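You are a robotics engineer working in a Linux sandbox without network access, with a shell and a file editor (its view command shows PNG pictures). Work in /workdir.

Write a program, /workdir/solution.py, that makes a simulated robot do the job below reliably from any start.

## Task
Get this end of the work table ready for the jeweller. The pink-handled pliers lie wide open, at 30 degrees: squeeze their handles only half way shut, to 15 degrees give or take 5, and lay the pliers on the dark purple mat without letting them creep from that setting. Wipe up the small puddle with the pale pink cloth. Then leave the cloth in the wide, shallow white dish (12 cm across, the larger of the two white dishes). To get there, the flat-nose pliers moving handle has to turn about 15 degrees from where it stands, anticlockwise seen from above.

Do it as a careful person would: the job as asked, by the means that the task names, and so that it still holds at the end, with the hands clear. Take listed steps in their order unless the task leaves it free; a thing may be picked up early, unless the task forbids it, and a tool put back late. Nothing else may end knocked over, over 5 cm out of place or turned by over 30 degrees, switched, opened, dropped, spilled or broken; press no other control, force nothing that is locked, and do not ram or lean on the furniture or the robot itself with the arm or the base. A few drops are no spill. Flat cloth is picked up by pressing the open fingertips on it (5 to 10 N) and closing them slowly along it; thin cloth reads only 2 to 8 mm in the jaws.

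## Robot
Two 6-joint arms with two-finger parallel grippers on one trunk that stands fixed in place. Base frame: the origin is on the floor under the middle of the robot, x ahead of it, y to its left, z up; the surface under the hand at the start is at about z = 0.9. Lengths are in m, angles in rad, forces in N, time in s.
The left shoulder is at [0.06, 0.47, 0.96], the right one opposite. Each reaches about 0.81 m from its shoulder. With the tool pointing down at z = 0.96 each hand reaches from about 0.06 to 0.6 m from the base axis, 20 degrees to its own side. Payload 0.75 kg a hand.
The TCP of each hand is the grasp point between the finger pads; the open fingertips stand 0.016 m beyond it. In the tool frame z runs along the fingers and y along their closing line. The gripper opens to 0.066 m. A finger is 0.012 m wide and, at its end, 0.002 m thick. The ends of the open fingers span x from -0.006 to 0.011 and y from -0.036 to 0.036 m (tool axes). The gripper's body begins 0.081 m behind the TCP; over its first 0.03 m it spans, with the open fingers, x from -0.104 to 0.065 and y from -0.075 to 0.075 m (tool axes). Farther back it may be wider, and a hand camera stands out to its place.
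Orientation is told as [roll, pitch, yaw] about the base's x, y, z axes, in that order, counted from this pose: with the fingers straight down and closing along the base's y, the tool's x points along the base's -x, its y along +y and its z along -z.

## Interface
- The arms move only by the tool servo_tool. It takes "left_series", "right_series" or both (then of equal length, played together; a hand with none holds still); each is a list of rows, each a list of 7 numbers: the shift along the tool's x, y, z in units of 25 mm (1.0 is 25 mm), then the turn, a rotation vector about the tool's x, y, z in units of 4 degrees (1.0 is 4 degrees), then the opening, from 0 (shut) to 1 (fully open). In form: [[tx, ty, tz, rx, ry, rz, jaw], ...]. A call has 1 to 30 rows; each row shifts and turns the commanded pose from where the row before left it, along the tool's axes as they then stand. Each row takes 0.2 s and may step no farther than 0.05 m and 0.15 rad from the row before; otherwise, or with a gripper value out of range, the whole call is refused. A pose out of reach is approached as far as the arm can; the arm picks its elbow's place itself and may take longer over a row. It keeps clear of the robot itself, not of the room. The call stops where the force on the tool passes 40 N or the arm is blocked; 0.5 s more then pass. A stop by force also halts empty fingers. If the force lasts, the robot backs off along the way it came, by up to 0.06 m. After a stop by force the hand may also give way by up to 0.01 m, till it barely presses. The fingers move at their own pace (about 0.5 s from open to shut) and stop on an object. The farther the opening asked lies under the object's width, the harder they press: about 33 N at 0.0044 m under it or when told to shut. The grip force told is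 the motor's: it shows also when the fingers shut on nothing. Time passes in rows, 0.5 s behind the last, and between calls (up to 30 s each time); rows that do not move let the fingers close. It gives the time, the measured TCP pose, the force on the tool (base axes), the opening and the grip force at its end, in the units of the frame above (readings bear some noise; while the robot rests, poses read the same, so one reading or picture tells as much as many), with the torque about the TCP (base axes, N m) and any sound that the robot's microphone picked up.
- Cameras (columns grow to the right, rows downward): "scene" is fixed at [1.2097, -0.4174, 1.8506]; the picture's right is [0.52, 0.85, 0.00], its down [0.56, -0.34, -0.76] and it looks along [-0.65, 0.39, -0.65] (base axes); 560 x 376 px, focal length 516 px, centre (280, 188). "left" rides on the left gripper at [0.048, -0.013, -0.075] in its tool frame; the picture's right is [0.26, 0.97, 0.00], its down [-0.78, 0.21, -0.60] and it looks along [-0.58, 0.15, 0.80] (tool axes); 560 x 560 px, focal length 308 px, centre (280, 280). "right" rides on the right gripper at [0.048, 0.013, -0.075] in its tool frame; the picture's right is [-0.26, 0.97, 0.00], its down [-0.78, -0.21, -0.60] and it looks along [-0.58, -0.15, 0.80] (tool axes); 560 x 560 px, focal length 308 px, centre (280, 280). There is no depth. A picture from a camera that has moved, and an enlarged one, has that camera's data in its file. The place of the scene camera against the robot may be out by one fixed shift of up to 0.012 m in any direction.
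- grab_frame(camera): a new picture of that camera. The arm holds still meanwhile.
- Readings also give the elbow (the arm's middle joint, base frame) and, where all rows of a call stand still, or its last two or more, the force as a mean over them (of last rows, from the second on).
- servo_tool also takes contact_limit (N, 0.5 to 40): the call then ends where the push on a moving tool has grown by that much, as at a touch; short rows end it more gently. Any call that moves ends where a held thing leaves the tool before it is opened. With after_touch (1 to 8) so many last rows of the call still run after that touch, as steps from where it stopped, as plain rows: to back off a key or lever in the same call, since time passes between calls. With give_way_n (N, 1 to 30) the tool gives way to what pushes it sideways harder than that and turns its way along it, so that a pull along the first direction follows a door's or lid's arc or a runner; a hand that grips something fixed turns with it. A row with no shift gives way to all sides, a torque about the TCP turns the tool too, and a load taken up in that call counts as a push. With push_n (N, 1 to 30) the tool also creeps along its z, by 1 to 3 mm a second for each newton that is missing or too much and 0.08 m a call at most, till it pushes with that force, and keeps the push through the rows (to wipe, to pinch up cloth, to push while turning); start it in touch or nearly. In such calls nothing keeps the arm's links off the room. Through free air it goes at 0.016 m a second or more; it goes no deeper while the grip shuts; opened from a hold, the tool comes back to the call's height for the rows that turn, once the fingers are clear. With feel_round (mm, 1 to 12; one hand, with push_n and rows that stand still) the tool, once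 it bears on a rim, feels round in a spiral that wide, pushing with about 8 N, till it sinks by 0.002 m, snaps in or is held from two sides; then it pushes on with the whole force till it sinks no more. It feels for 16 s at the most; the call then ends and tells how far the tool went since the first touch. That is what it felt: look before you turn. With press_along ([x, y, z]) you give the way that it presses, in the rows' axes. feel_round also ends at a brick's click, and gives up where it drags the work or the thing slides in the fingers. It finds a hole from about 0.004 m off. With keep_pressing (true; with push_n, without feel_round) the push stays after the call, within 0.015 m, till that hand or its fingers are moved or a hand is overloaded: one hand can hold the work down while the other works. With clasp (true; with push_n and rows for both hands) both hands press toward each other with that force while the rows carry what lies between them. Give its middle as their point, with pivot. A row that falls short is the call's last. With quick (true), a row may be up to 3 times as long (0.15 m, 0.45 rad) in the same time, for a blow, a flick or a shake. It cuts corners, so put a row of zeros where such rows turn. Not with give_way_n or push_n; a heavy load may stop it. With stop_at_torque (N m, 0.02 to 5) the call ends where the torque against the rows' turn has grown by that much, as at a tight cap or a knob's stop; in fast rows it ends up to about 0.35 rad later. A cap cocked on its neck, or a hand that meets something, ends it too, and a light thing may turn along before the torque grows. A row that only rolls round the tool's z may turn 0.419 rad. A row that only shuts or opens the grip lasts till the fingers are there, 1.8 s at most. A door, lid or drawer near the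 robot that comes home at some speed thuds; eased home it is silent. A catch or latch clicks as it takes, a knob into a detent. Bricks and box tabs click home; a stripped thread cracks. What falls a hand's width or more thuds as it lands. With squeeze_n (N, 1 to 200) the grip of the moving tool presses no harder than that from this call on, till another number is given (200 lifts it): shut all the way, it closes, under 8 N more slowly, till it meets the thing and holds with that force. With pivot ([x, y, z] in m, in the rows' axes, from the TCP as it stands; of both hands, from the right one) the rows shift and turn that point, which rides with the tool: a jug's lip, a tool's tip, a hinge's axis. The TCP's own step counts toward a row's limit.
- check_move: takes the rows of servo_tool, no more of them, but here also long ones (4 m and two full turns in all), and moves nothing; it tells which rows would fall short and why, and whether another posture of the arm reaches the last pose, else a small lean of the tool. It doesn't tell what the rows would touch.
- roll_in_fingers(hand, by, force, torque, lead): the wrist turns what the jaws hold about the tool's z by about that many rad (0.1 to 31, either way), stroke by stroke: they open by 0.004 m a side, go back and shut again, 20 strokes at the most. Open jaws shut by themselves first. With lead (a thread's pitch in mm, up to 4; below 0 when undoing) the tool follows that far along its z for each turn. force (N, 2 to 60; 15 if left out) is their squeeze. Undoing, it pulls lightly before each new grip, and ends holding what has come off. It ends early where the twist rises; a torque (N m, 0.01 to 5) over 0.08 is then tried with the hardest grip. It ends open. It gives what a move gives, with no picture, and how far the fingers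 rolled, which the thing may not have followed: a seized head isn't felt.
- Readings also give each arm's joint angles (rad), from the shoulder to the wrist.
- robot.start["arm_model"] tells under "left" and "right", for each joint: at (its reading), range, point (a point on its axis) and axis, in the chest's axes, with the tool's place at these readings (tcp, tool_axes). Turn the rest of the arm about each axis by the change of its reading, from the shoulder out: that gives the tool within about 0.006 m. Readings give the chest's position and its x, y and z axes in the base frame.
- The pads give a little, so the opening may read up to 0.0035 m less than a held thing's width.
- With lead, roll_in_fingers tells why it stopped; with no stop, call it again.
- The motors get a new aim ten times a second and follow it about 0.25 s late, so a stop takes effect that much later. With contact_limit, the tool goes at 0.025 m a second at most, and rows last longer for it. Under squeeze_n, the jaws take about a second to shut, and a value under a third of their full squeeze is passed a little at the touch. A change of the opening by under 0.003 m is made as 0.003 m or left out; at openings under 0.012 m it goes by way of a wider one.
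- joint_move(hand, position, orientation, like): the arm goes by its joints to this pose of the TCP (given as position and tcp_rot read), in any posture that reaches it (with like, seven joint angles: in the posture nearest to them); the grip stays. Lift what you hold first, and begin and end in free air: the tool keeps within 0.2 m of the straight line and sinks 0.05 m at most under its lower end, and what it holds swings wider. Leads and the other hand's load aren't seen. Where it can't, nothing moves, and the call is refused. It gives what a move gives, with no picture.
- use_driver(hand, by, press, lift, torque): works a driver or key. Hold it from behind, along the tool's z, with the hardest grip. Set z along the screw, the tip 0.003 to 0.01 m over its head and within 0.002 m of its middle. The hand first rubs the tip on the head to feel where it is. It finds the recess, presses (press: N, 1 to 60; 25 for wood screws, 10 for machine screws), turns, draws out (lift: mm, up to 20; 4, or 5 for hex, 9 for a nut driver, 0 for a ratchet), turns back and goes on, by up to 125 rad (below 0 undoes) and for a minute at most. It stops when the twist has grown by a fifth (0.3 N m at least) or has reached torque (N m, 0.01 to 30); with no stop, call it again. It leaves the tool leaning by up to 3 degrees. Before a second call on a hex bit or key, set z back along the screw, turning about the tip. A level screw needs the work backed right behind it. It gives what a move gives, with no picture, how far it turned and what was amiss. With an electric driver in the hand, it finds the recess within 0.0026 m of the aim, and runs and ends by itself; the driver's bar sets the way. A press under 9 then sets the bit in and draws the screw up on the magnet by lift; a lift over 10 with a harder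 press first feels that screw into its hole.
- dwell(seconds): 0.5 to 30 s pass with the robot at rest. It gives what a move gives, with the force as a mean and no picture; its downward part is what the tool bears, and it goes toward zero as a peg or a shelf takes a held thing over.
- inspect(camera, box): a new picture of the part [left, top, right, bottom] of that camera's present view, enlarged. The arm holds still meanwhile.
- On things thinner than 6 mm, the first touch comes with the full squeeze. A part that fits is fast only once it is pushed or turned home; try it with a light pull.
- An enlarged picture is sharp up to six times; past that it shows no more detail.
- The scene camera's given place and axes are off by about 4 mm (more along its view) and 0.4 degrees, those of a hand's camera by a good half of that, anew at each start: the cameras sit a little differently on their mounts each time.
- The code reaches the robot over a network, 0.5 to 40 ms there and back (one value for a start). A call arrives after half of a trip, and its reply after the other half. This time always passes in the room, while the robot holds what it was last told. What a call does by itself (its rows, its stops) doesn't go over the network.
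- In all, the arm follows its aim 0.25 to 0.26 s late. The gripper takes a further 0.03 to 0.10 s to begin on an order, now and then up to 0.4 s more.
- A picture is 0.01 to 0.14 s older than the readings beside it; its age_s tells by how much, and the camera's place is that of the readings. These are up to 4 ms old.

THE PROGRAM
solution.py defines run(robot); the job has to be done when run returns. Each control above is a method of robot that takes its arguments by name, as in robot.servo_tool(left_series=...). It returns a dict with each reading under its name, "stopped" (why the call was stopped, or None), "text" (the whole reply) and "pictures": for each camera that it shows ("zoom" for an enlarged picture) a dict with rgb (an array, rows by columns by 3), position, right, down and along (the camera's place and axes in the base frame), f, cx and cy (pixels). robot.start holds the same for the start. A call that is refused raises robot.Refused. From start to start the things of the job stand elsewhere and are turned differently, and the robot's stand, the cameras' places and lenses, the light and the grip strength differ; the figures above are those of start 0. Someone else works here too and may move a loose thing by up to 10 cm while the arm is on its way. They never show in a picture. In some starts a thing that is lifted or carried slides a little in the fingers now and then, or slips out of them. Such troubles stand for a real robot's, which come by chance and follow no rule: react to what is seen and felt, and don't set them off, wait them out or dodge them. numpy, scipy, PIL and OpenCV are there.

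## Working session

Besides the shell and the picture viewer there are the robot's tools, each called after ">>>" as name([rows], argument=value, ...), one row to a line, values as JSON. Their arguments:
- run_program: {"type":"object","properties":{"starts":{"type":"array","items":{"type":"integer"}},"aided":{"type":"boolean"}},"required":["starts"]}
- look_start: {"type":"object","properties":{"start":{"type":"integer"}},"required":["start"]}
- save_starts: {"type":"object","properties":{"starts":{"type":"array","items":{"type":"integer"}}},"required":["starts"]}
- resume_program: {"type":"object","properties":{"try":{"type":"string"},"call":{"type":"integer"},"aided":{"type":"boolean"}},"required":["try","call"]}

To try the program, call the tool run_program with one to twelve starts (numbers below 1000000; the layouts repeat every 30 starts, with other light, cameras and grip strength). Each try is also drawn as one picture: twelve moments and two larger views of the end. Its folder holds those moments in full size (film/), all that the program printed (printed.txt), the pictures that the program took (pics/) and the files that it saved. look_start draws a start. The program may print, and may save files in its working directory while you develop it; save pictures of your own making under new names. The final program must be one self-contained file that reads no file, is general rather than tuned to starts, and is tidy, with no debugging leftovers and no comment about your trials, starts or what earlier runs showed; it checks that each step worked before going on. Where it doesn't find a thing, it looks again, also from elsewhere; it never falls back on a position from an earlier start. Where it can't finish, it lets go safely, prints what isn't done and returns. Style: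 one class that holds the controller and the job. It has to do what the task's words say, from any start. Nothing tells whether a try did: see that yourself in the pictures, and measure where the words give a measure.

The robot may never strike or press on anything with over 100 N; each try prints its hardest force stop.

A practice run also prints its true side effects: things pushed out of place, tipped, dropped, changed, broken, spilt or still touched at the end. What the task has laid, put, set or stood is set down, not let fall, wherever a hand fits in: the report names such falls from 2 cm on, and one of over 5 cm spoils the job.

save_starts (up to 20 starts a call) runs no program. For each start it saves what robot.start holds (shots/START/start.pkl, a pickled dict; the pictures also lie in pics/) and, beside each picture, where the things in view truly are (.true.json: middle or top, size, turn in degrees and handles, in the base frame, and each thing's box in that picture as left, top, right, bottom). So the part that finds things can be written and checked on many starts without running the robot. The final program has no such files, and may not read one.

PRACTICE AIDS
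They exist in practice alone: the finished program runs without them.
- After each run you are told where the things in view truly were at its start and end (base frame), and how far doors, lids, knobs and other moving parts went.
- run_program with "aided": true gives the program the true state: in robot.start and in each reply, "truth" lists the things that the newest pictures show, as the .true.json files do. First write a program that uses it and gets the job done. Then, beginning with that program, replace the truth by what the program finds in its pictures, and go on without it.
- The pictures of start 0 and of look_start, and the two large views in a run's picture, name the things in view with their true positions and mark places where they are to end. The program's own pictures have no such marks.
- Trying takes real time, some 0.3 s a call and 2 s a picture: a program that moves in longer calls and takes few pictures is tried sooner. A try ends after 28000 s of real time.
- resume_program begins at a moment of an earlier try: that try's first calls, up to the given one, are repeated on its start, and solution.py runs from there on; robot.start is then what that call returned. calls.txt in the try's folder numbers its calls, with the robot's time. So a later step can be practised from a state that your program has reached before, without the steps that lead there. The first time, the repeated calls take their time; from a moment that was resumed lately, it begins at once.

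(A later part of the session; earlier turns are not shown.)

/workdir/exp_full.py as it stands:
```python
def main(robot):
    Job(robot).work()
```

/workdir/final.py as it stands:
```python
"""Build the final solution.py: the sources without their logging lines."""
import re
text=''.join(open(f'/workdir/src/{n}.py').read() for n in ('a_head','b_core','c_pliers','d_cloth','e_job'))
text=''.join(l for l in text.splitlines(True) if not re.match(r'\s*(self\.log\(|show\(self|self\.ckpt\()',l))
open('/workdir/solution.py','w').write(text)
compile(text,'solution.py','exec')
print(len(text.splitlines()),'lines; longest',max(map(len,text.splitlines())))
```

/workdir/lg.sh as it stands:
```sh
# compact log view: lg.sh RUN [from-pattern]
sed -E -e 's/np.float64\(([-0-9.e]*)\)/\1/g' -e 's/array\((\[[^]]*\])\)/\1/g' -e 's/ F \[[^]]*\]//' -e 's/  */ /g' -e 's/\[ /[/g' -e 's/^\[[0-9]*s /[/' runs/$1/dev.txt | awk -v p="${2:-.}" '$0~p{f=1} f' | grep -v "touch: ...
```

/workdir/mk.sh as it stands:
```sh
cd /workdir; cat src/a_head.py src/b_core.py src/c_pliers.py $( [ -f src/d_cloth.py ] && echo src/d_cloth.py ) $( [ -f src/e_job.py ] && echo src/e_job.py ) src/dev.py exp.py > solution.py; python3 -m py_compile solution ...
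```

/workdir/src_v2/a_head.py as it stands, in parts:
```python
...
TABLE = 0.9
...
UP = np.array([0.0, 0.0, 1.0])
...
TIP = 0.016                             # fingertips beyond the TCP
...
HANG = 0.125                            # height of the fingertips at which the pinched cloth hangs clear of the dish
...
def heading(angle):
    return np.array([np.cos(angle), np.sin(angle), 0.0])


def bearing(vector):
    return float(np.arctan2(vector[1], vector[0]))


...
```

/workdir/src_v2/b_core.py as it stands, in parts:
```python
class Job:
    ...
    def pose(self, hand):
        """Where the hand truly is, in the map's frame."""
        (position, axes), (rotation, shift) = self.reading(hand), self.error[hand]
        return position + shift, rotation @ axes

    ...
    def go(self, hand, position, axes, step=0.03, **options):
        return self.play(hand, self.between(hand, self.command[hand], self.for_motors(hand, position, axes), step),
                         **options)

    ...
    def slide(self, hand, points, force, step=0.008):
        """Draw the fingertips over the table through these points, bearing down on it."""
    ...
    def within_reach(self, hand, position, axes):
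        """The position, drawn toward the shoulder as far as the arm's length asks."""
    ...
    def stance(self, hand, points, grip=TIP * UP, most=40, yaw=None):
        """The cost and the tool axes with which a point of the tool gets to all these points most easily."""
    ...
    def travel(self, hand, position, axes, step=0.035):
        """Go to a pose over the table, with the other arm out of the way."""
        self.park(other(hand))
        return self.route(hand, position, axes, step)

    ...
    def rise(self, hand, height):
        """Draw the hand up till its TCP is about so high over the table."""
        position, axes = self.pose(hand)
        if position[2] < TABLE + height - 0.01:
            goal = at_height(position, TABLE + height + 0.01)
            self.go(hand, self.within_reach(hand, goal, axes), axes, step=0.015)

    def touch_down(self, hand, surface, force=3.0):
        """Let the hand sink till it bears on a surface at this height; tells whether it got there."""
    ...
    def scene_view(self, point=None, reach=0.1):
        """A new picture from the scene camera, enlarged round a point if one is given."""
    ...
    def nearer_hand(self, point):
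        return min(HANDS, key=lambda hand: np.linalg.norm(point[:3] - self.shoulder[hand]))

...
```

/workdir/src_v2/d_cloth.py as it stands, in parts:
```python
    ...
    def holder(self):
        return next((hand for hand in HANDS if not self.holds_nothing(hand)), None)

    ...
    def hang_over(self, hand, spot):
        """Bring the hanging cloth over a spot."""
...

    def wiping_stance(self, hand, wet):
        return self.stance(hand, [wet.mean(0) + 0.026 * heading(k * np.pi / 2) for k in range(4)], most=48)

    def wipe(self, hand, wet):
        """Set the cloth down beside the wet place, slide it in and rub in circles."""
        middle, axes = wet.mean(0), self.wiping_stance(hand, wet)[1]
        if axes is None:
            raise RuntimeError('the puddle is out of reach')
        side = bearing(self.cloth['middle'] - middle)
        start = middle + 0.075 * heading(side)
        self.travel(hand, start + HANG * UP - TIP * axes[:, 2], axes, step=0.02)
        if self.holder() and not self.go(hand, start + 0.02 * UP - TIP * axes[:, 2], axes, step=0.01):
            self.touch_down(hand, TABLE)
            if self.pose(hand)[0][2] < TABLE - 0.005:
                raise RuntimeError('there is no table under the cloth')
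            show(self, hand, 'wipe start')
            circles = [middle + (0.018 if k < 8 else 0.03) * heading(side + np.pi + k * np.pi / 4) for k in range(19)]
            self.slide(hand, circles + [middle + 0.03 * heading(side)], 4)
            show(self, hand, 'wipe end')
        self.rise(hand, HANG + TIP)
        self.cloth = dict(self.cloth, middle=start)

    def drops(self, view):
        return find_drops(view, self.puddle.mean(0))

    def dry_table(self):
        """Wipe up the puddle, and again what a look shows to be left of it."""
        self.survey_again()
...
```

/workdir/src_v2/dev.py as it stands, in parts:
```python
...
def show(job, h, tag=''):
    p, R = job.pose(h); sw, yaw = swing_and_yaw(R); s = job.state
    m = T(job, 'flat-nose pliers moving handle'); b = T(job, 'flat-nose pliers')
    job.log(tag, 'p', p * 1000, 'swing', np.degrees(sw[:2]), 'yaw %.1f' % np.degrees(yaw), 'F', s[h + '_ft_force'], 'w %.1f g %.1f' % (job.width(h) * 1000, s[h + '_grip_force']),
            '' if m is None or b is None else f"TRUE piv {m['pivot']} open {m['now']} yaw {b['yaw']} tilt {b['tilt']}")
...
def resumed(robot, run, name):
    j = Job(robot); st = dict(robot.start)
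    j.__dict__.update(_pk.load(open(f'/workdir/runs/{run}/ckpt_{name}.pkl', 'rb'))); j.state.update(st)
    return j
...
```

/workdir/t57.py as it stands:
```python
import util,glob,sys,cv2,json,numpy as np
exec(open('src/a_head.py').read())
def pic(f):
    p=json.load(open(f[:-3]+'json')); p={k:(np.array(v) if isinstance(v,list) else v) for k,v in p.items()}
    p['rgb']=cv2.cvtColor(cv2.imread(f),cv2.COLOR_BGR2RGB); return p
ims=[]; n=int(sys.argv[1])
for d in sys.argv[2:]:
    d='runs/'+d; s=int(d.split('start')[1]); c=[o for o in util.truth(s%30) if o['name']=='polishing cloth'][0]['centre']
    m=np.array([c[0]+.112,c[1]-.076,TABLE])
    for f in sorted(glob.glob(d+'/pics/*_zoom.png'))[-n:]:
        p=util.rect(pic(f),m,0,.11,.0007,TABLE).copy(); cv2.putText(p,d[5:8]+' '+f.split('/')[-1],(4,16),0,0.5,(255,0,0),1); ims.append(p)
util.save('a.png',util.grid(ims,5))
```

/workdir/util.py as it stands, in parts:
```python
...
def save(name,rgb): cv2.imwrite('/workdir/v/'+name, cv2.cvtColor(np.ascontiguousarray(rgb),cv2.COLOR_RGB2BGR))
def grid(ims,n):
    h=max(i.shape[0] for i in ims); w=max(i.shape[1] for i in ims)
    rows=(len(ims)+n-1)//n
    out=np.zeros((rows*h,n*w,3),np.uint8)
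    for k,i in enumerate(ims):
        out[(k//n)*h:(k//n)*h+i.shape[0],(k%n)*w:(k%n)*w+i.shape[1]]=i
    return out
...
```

View /workdir/v/a.png

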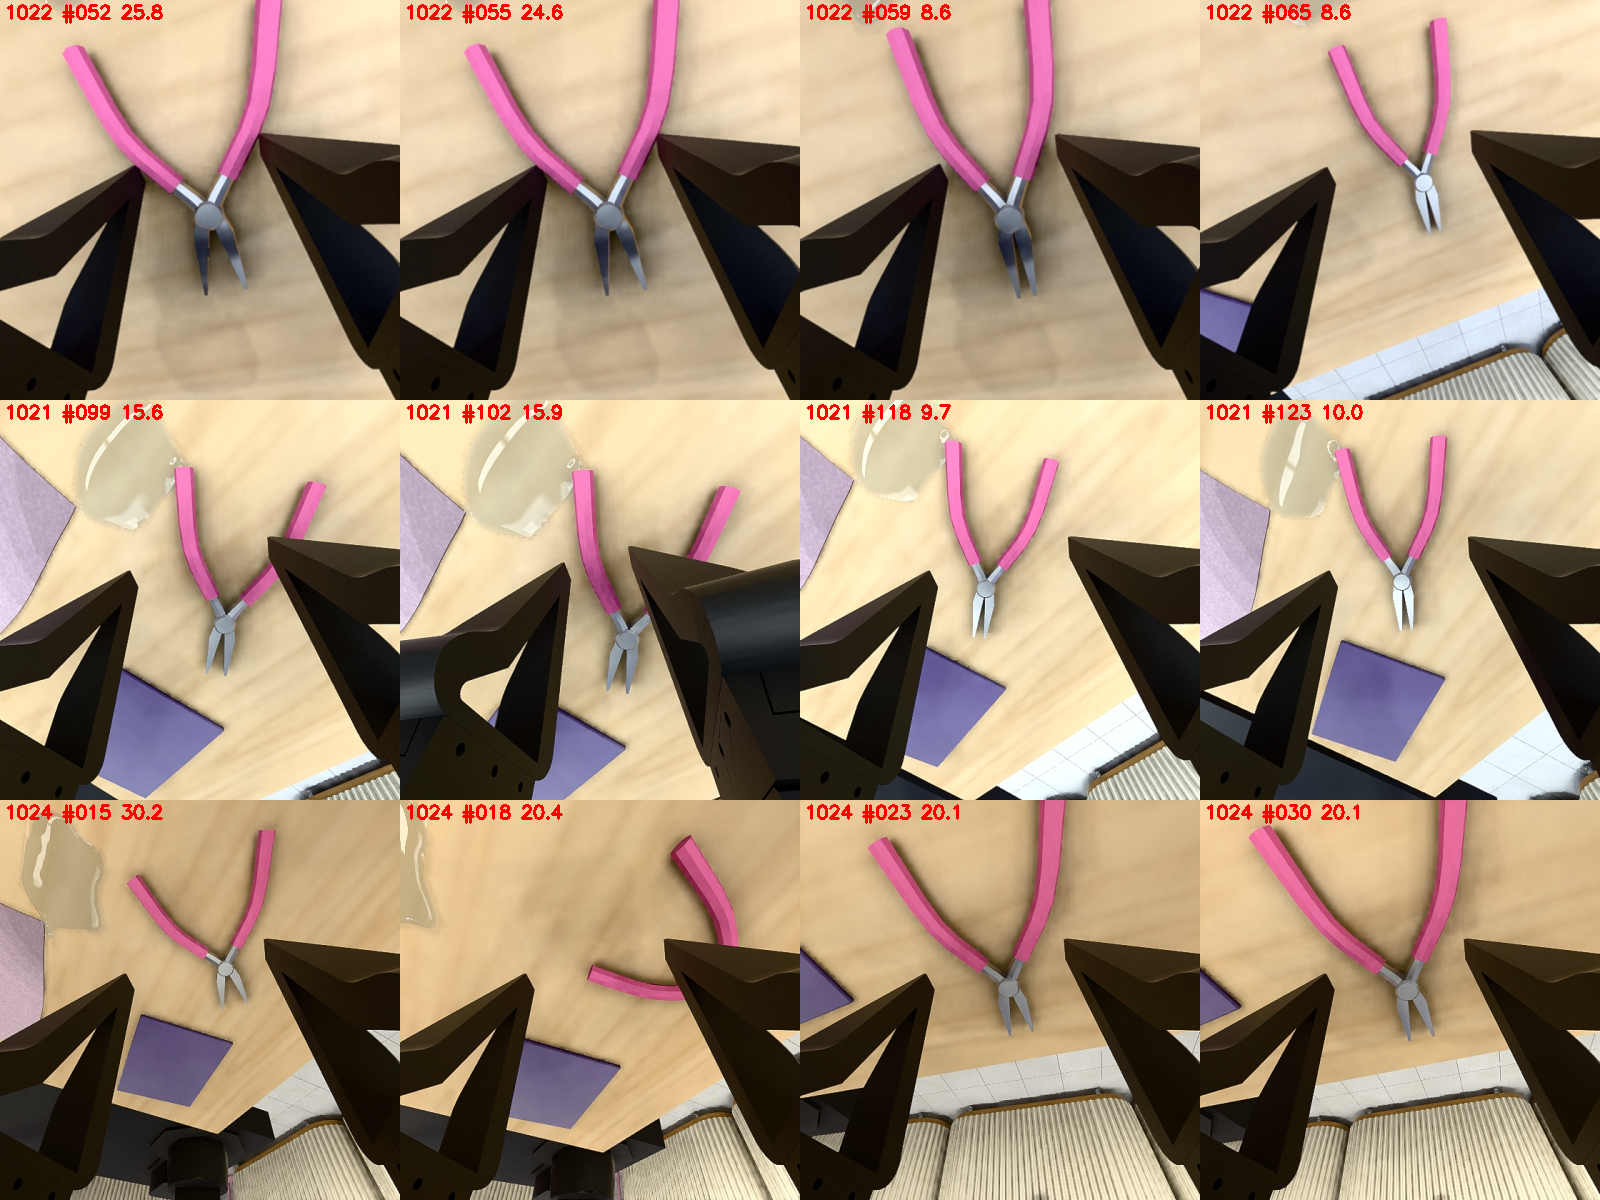

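```bash
cd /workdir && python3 - <<'E'
s=open('src/d_cloth.py').read()
old=s[s.index("    def wiping_stance"):s.index("    def drops")]
new='''    def wiping_stance(self, hand, wet):
        return self.stance(hand, [wet.mean(0) + 0.03 * heading(k * np.pi / 2) for k in range(4)], most=48)

    def wipe(self, hand, wet):
        """Set the cloth down beside the wet place, slide it in and rub in ever wider circles, then back in
        the other way round, which takes up the film and the drops that one pass leaves."""
        middle, axes = wet.mean(0), self.wiping_stance(hand, wet)[1]
        if axes is None:
            raise RuntimeError('the puddle is out of reach')
        side = bearing(self.cloth['middle'] - middle)
        start = middle + 0.075 * heading(side)
        self.travel(hand, start + HANG * UP - TIP * axes[:, 2], axes, step=0.02)
        if self.holder() and not self.go(hand, start + 0.02 * UP - TIP * axes[:, 2], axes, step=0.01):
            self.touch_down(hand, TABLE)
            if self.pose(hand)[0][2] < TABLE - 0.005:
                raise RuntimeError('there is no table under the cloth')
            show(self, hand, 'wipe start')
            for way, radii in ((1, (0.018, 0.03, 0.042)), (-1, (0.036, 0.02))):
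                tips = [middle + radius * heading(side + np.pi + way * k * np.pi / 4) for radius in radii for k in range(8)]
                if not self.slide(hand, [self.within_reach(hand, tip - TIP * axes[:, 2], axes) + TIP * axes[:, 2]
                                         for tip in tips], 4) or not self.holder():
                    break
                show(self, hand, 'wipe end')
        self.rise(hand, HANG + TIP)
        self.cloth = dict(self.cloth, middle=start)

'''
open('src/d_cloth.py','w').write(s.replace(old,new))
E
cat > exp.py <<'E'
def main(robot):
    j = resumed(robot, '040_start1022', 'held')
    wet = j.puddle
    hand = j.nearer_hand(j.dish)
    m = wet.mean(0)
    j.wipe(hand, wet)
    j.hang_over(hand, j.room + [0, 0.1, 0])
    j.log('drops', len(j.drops(j.scene_view(m, 0.17))))
    j.hang_over(hand, j.dish)
    j.scene_view(m, 0.09)
E
sh mk.sh; sed -n '/    def holds_nothing/,/    # ---- pictures/p' src/b_core.py
```

```text
    def holds_nothing(self, hand):
        return self.jaw[hand] > 0 or self.width(hand) < 0.0008

    def resting_pose(self, hand):
        """The drawn-in pose in which an arm hides least of the table from the scene camera."""
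        camera = self.map[0]['position']
        rays = unit(plane_grid((0.3, 0.7, -0.35, 0.45), 0.04, TABLE).reshape(-1, 3) - camera)
        options = []
        for away in np.radians([10, 25, 40, 55, -5]):
            pose = self.tucked(hand, away * np.sign(self.shoulder[hand][1]))
            balls = self.arm_balls(hand, *pose)[0]
            gaps = np.linalg.norm(np.cross(balls[:, None, :3] - camera, rays), axis=2)
            options.append(((gaps < balls[:, 3:] + 0.01).any(0).sum(), pose))
        return min(options, key=lambda option: option[0])[1]

    def park(self, hand):
        position, axes = self.rest[hand]
        if np.linalg.norm(self.command[hand][0] - position) > 0.03:
            self.rise(hand, 0.08)
            if not len(self.obstacles):
                self.play(hand, self.between(hand, self.command[hand],
                                             self.tucked(hand, self.outward(hand, self.command[hand][0])), 0.035))
            rotation, shift = self.error[hand]
            self.route(hand, position + shift, rotation @ axes)

    def rise(self, hand, height):
        """Draw the hand up till its TCP is about so high over the table."""
        position, axes = self.pose(hand)
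        if position[2] < TABLE + height - 0.01:
            goal = at_height(position, TABLE + height + 0.01)
            self.go(hand, self.within_reach(hand, goal, axes), axes, step=0.015)

    def touch_down(self, hand, surface, force=3.0):
        """Let the hand sink till it bears on a surface at this height; tells whether it got there."""
        for _ in range(5):
            position, axes = self.pose(hand)
            gap = position[2] + TIP * axes[2, 2] - surface
            self.play(hand, [self.command[hand]] * int(np.clip(3 + gap / 0.0013, 4, 30)), **self.pushing(hand, force))
            sunk = position[2] - self.pose(hand)[0][2]
            self.log('touch: gap', round(gap * 1000, 1), 'sunk', round(sunk * 1000, 1), self.state[hand + '_ft_force'])
            if sunk < 0.0008 and gap < 0.02 or gap - sunk < -0.018:
                break
        return -0.018 < gap - sunk < 0.006

    # ---- pictures
```

>>> resume_program(try="040_start1022", call=131, aided=true)

```text
start 1022: the program crashed; ended at 170 s after 0 calls; force stops 0; side effects: cloth is still touched; cloth was laid on the spill, not wiped over it; picture: runs/041_start1022/film.png
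truly, at the start (base frame, m): flat-nose pliers moving handle middle [0.537, -0.062, 0.905], turned to 30.0 degrees (shut 0.0, open 30.0); flat-nose pliers middle [0.497, -0.075, 0.905], turned -78.0 degrees; bead mat top [0.307, -0.158, 0.904], turned 128.0 degrees; polishing cloth middle [0.388, 0.106, 0.901], its own corners [[0.461, 0.185, 0.902], [0.314, 0.179, 0.902], [0.316, 0.032, 0.901], [0.463, 0.039, 0.901]], 100% lying open; drip dish top [0.593, 0.232, 0.904], turned -1.0 degrees; plain ring middle [0.42, 0.23, 0.903], turned 180.0 degrees; plain ring middle [0.47, 0.23, 0.903], turned 180.0 degrees; bead mat middle [0.307, -0.158, 0.902], turned 128.0 degrees; ring reducing press ram middle [0.47, 0.41, 1.037], slid to -0.0 (shut 0.0, open 0.046); drip dish middle [0.593, 0.232, 0.911], turned -1.0 degrees; ring reducing press lever middle [0.5, 0.384, 1.203], turned to -0.0 degrees (shut 0.0, open 65.0)
truly, at the end (base frame, m): flat-nose pliers moving handle middle [0.309, -0.131, 0.909], turned to 13.8 degrees (shut 0.0, open 30.0); flat-nose pliers middle [0.296, -0.162, 0.909], turned -44.0 degrees; bead mat top [0.307, -0.158, 0.904], turned 128.0 degrees; polishing cloth middle [0.382, 0.106, 0.996], its own corners [[0.394, 0.128, 0.946], [0.326, 0.129, 0.985], [0.382, 0.098, 0.95], [0.418, 0.103, 0.944]], 25% lying open; drip dish top [0.593, 0.232, 0.904], turned -1.0 degrees; plain ring middle [0.42, 0.23, 0.903], turned 180.0 degrees; plain ring middle [0.47, 0.23, 0.903], turned 180.0 degrees; drip dish middle [0.593, 0.232, 0.911], turned -1.0 degrees; bead mat middle [0.307, -0.158, 0.902], turned 128.0 degrees; ring reducing press ram middle [0.47, 0.41, 1.037], slid to -0.0 (shut 0.0, open 0.046); ring reducing press lever middle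 [0.5, 0.384, 1.203], turned to -0.0 degrees (shut 0.0, open 65.0); composing table clasps drawer middle [0.6, 0.051, 0.736], slid to 0.0 (shut 0.0, open 0.668); chasing hammer middle [0.75, 0.08, 0.914], turned -176.0 degrees; steel bench block middle [0.77, 0.23, 0.915], turned 0.0 degrees; glass bead middle [0.571, 0.48, 0.909], turned -161.0 degrees
truly, parts that move: flat-nose pliers moving handle turns from 0 (shut) to 30 (open) degrees: 30 at the start, 13.6 to 30 on the way, 13.8 at the end; ring reducing press ram slides from 0 (shut) to 46 (open) mm: -0 at the start, -0 to -0 on the way, -0 at the end; ring reducing press lever turns from 0 (shut) to 65 (open) degrees: -0 at the start, -0 to -0 on the way, -0 at the end; composing table clasps drawer slides from 0 (shut) to 668 (open) mm: 0 at the start, 0 to 0 on the way, 0 at the end; composing table chains drawer slides from 0 (shut) to 668 (open) mm: 0 at the start, 0 to 0 on the way, 0 at the end
Traceback (most recent call last):
  File "solution.py", line 1617, in run
    main(_Rec(robot))
    ~~~~^^^^^^^^^^^^^
  File "solution.py", line 1633, in main
    j = resumed(robot, '040_start1022', 'held')
  File "solution.py", line 1609, in resumed
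    j = Job(robot); st = dict(robot.start)
  File "solution.py", line 639, in __init__
    self.map = [make_view(robot.start['pictures']['scene'])]
                          ~~~~~~~~~~~~~~~~~~~~~~~^^^^^^^^^
KeyError: 'scene'
```

```bash
cd /workdir && sed -i "s/    j = Job(robot); st = dict(robot.start)/    j = Job.__new__(Job); j.robot = robot; st = dict(robot.start)/" src/dev.py && sh mk.sh
```

```text
(no output)
```

>>> resume_program(try="040_start1022", call=131, aided=true)

```text
start 1022: the program ran to its end; ended at 218 s after 16 calls; force stops 0; side effects: cloth is still touched; picture: runs/042_start1022/film.png
truly, at the start (base frame, m): flat-nose pliers moving handle middle [0.537, -0.062, 0.905], turned to 30.0 degrees (shut 0.0, open 30.0); flat-nose pliers middle [0.497, -0.075, 0.905], turned -78.0 degrees; bead mat top [0.307, -0.158, 0.904], turned 128.0 degrees; polishing cloth middle [0.388, 0.106, 0.901], its own corners [[0.461, 0.185, 0.902], [0.314, 0.179, 0.902], [0.316, 0.032, 0.901], [0.463, 0.039, 0.901]], 100% lying open; drip dish top [0.593, 0.232, 0.904], turned -1.0 degrees; plain ring middle [0.42, 0.23, 0.903], turned 180.0 degrees; plain ring middle [0.47, 0.23, 0.903], turned 180.0 degrees; bead mat middle [0.307, -0.158, 0.902], turned 128.0 degrees; ring reducing press ram middle [0.47, 0.41, 1.037], slid to -0.0 (shut 0.0, open 0.046); drip dish middle [0.593, 0.232, 0.911], turned -1.0 degrees; ring reducing press lever middle [0.5, 0.384, 1.203], turned to -0.0 degrees (shut 0.0, open 65.0)
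truly, at the end (base frame, m): flat-nose pliers moving handle middle [0.309, -0.131, 0.909], turned to 13.8 degrees (shut 0.0, open 30.0); flat-nose pliers middle [0.296, -0.162, 0.909], turned -44.0 degrees; bead mat top [0.307, -0.158, 0.904], turned 128.0 degrees; polishing cloth middle [0.606, 0.227, 1.014], its own corners [[0.618, 0.248, 0.968], [0.551, 0.206, 0.989], [0.622, 0.213, 0.992], [0.631, 0.246, 0.975]], 23% lying open; drip dish top [0.593, 0.232, 0.904], turned -1.0 degrees; drip dish middle [0.593, 0.232, 0.911], turned -1.0 degrees; plain ring middle [0.47, 0.23, 0.903], turned 180.0 degrees; steel bench block middle [0.77, 0.23, 0.915], turned 0.0 degrees; ring reducing press ram middle [0.47, 0.41, 1.037], slid to -0.0 (shut 0.0, open 0.046); plain ring middle [0.42, 0.23, 0.903], turned 180.0 degrees; ring reducing press lever middle [0.5, 0.384, 1.203], turned to -0.0 degrees (shut 0.0, open 65.0); chasing hammer middle [0.75, 0.08, 0.914], turned -176.0 degrees; bead sorting tray middle [0.605, 0.48, 0.91], turned 180.0 degrees; composing table clasps drawer middle [0.6, 0.051, 0.736], slid to 0.0 (shut 0.0, open 0.668); bead mat middle [0.307, -0.158, 0.902], turned 128.0 degrees
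truly, parts that move: flat-nose pliers moving handle turns from 0 (shut) to 30 (open) degrees: 30 at the start, 13.8 to 30 on the way, 13.8 at the end; ring reducing press ram slides from 0 (shut) to 46 (open) mm: -0 at the start, -0 to -0 on the way, -0 at the end; ring reducing press lever turns from 0 (shut) to 65 (open) degrees: -0 at the start, -0 to -0 on the way, -0 at the end; composing table clasps drawer slides from 0 (shut) to 668 (open) mm: 0 at the start, 0 to 0 on the way, 0 at the end; composing table chains drawer slides from 0 (shut) to 668 (open) mm: 0 at the start, 0 to 0 on the way, 0 at the end
```

```bash
cd /workdir && sh lg.sh 042_start1022 | cut -c1-150; python3 t57.py 5 042_start1022; cp v/a.png v/b.png; python3 - <<'E'
import cv2,util,glob
fs=sorted(glob.glob('runs/042_start1022/film/*.png')); ims=[]
for f in fs:
    p=cv2.cvtColor(cv2.imread(f),cv2.COLOR_BGR2RGB); h,w=p.shape[:2]; p=p[int(.45*h):int(.85*h),int(.5*w):int(.9*w)]
    p=cv2.resize(p,None,fx=1.5,fy=1.5,interpolation=cv2.INTER_CUBIC).copy(); cv2.putText(p,f.split('/')[-1],(4,16),0,.5,(255,0,0),1); ims.append(p)
a=util.grid(ims,4); b=cv2.cvtColor(cv2.imread('v/b.png'),cv2.COLOR_BGR2RGB)
import numpy as np
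w=max(a.shape[1],b.shape[1]); pad=lambda i:np.pad(i,((0,0),(0,w-i.shape[1]),(0,0)))
util.save('a.png',np.vstack([pad(a),pad(b)]))
E
```

```text
[#1] travel left [0, 1] 0.04 0.04
[#5] wipe start p [441.4 84.6 921.2] swing [-16.2 -17.2] yaw -43.8 w 2.3 g 20.0 TRUE piv [0.32, -0.172, 0.909] open 13.8 yaw -44.0 tilt 0
[#8] wipe end p [506.9 -2.9 919.9] swing [-17.6 -17.8] yaw -44.1 w 2.3 g 19.7 TRUE piv [0.32, -0.172, 0.909] open 13.8 yaw -44.0 tilt 0
[#10] wipe end p [527.3 52.7 919.6] swing [-16.7 -17.5] yaw -43.8 w 2.3 g 20.0 TRUE piv [0.32, -0.172, 0.909] open 13.8 yaw -44.0 tilt 0
[#11] travel left [0, 1] 0.04 0.04
[#14] drops 0
[#14] travel left [0, 1] 0.04 0.04
```

View /workdir/v/a.png

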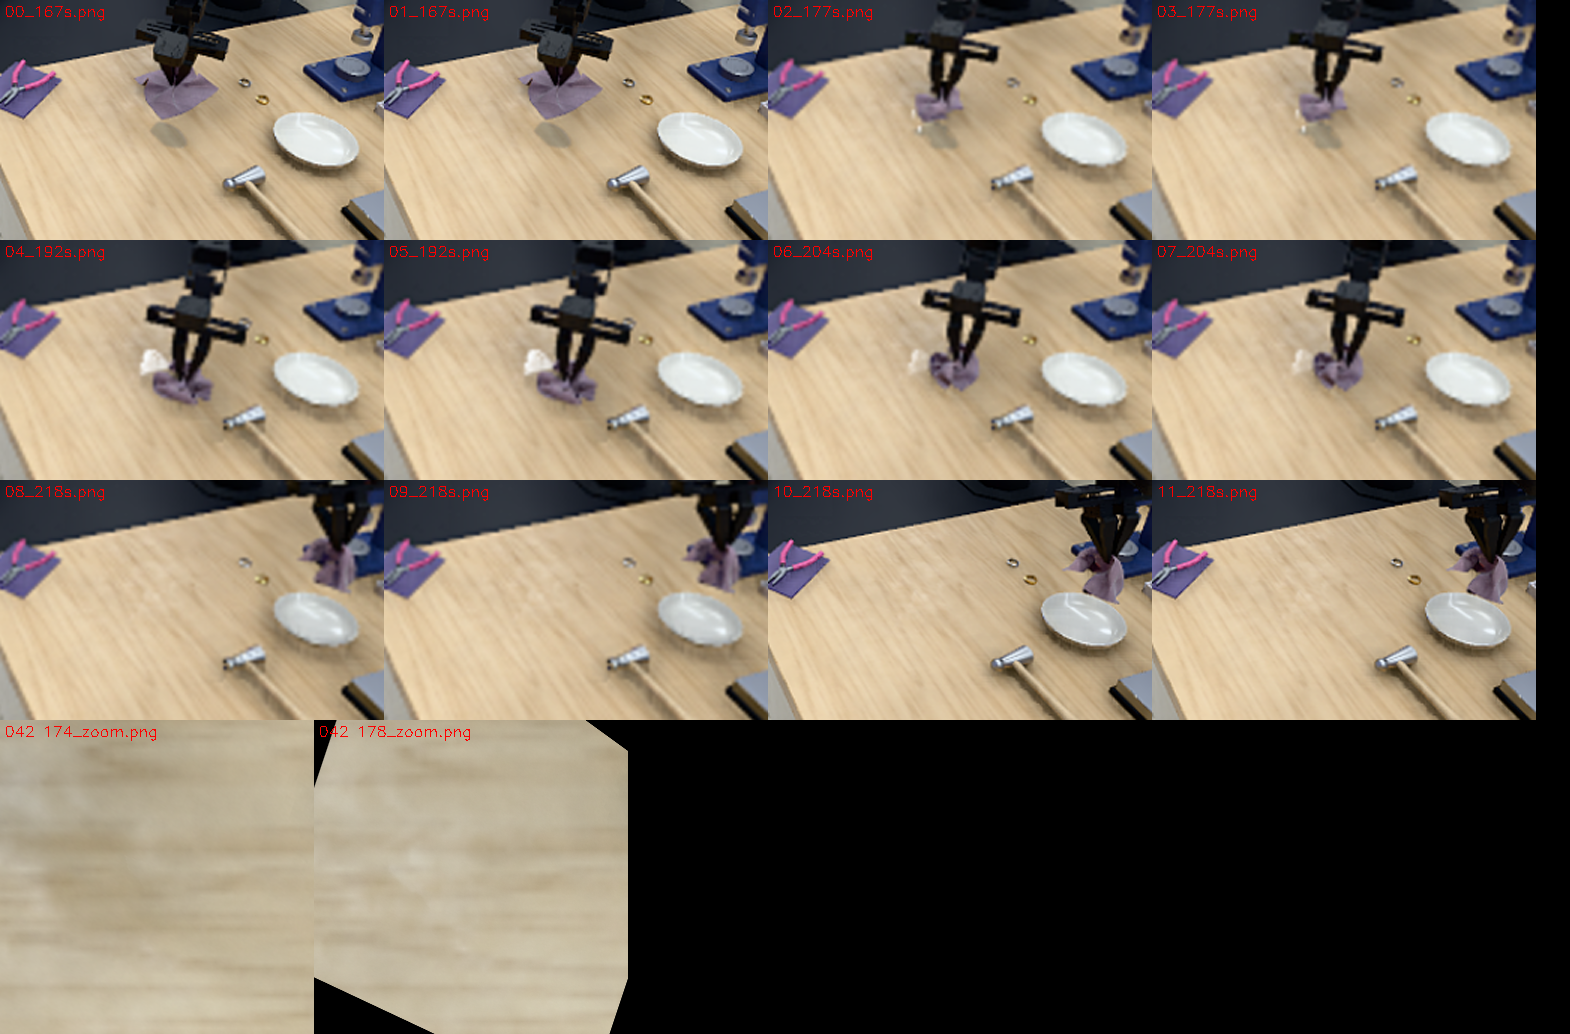

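```bash
cd /workdir && python3 - <<'E'
s=open('src/d_cloth.py').read()
s=s.replace("wet.mean(0) + 0.03 * heading(k * np.pi / 2)","wet.mean(0) + 0.026 * heading(k * np.pi / 2)")
old=s[s.index("            for way, radii in"):s.index("        self.rise(hand, HANG + TIP)\n        self.cloth = dict(self.cloth, middle=start)")]
new='''            tip = TIP * axes[:, 2]
            for way, radii in ((1, (0.018, 0.03, 0.042)), (-1, (0.036, 0.02))):
                circles = [middle + r * heading(side + np.pi + way * k * np.pi / 4) for r in radii for k in range(8)]
                circles = [self.within_reach(hand, point - tip, axes) + tip for point in circles]
                if not self.slide(hand, circles, 4) or not self.holder():
                    break
                show(self, hand, 'wipe end')
'''
s=s.replace(old,new)
open('src/d_cloth.py','w').write(s)
E
cp exp_full.py exp.py; python3 final.py; diff solution_039.py solution.py
```

```text
1540 lines; longest 120
1391c1391,1392
<         """Set the cloth down beside the wet place, slide it in and rub in circles."""
---
>         """Set the cloth down beside the wet place, slide it in and rub in ever wider circles, then back in
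>         the other way round, which takes up the film and the drops that one pass leaves."""
1402,1403c1403,1408
<             circles = [middle + (0.018 if k < 8 else 0.03) * heading(side + np.pi + k * np.pi / 4) for k in range(19)]
<             self.slide(hand, circles + [middle + 0.03 * heading(side)], 4)
---
>             tip = TIP * axes[:, 2]
>             for way, radii in ((1, (0.018, 0.03, 0.042)), (-1, (0.036, 0.02))):
>                 circles = [middle + r * heading(side + np.pi + way * k * np.pi / 4) for r in radii for k in range(8)]
>                 circles = [self.within_reach(hand, point - tip, axes) + tip for point in circles]
>                 if not self.slide(hand, circles, 4) or not self.holder():
>                     break
```

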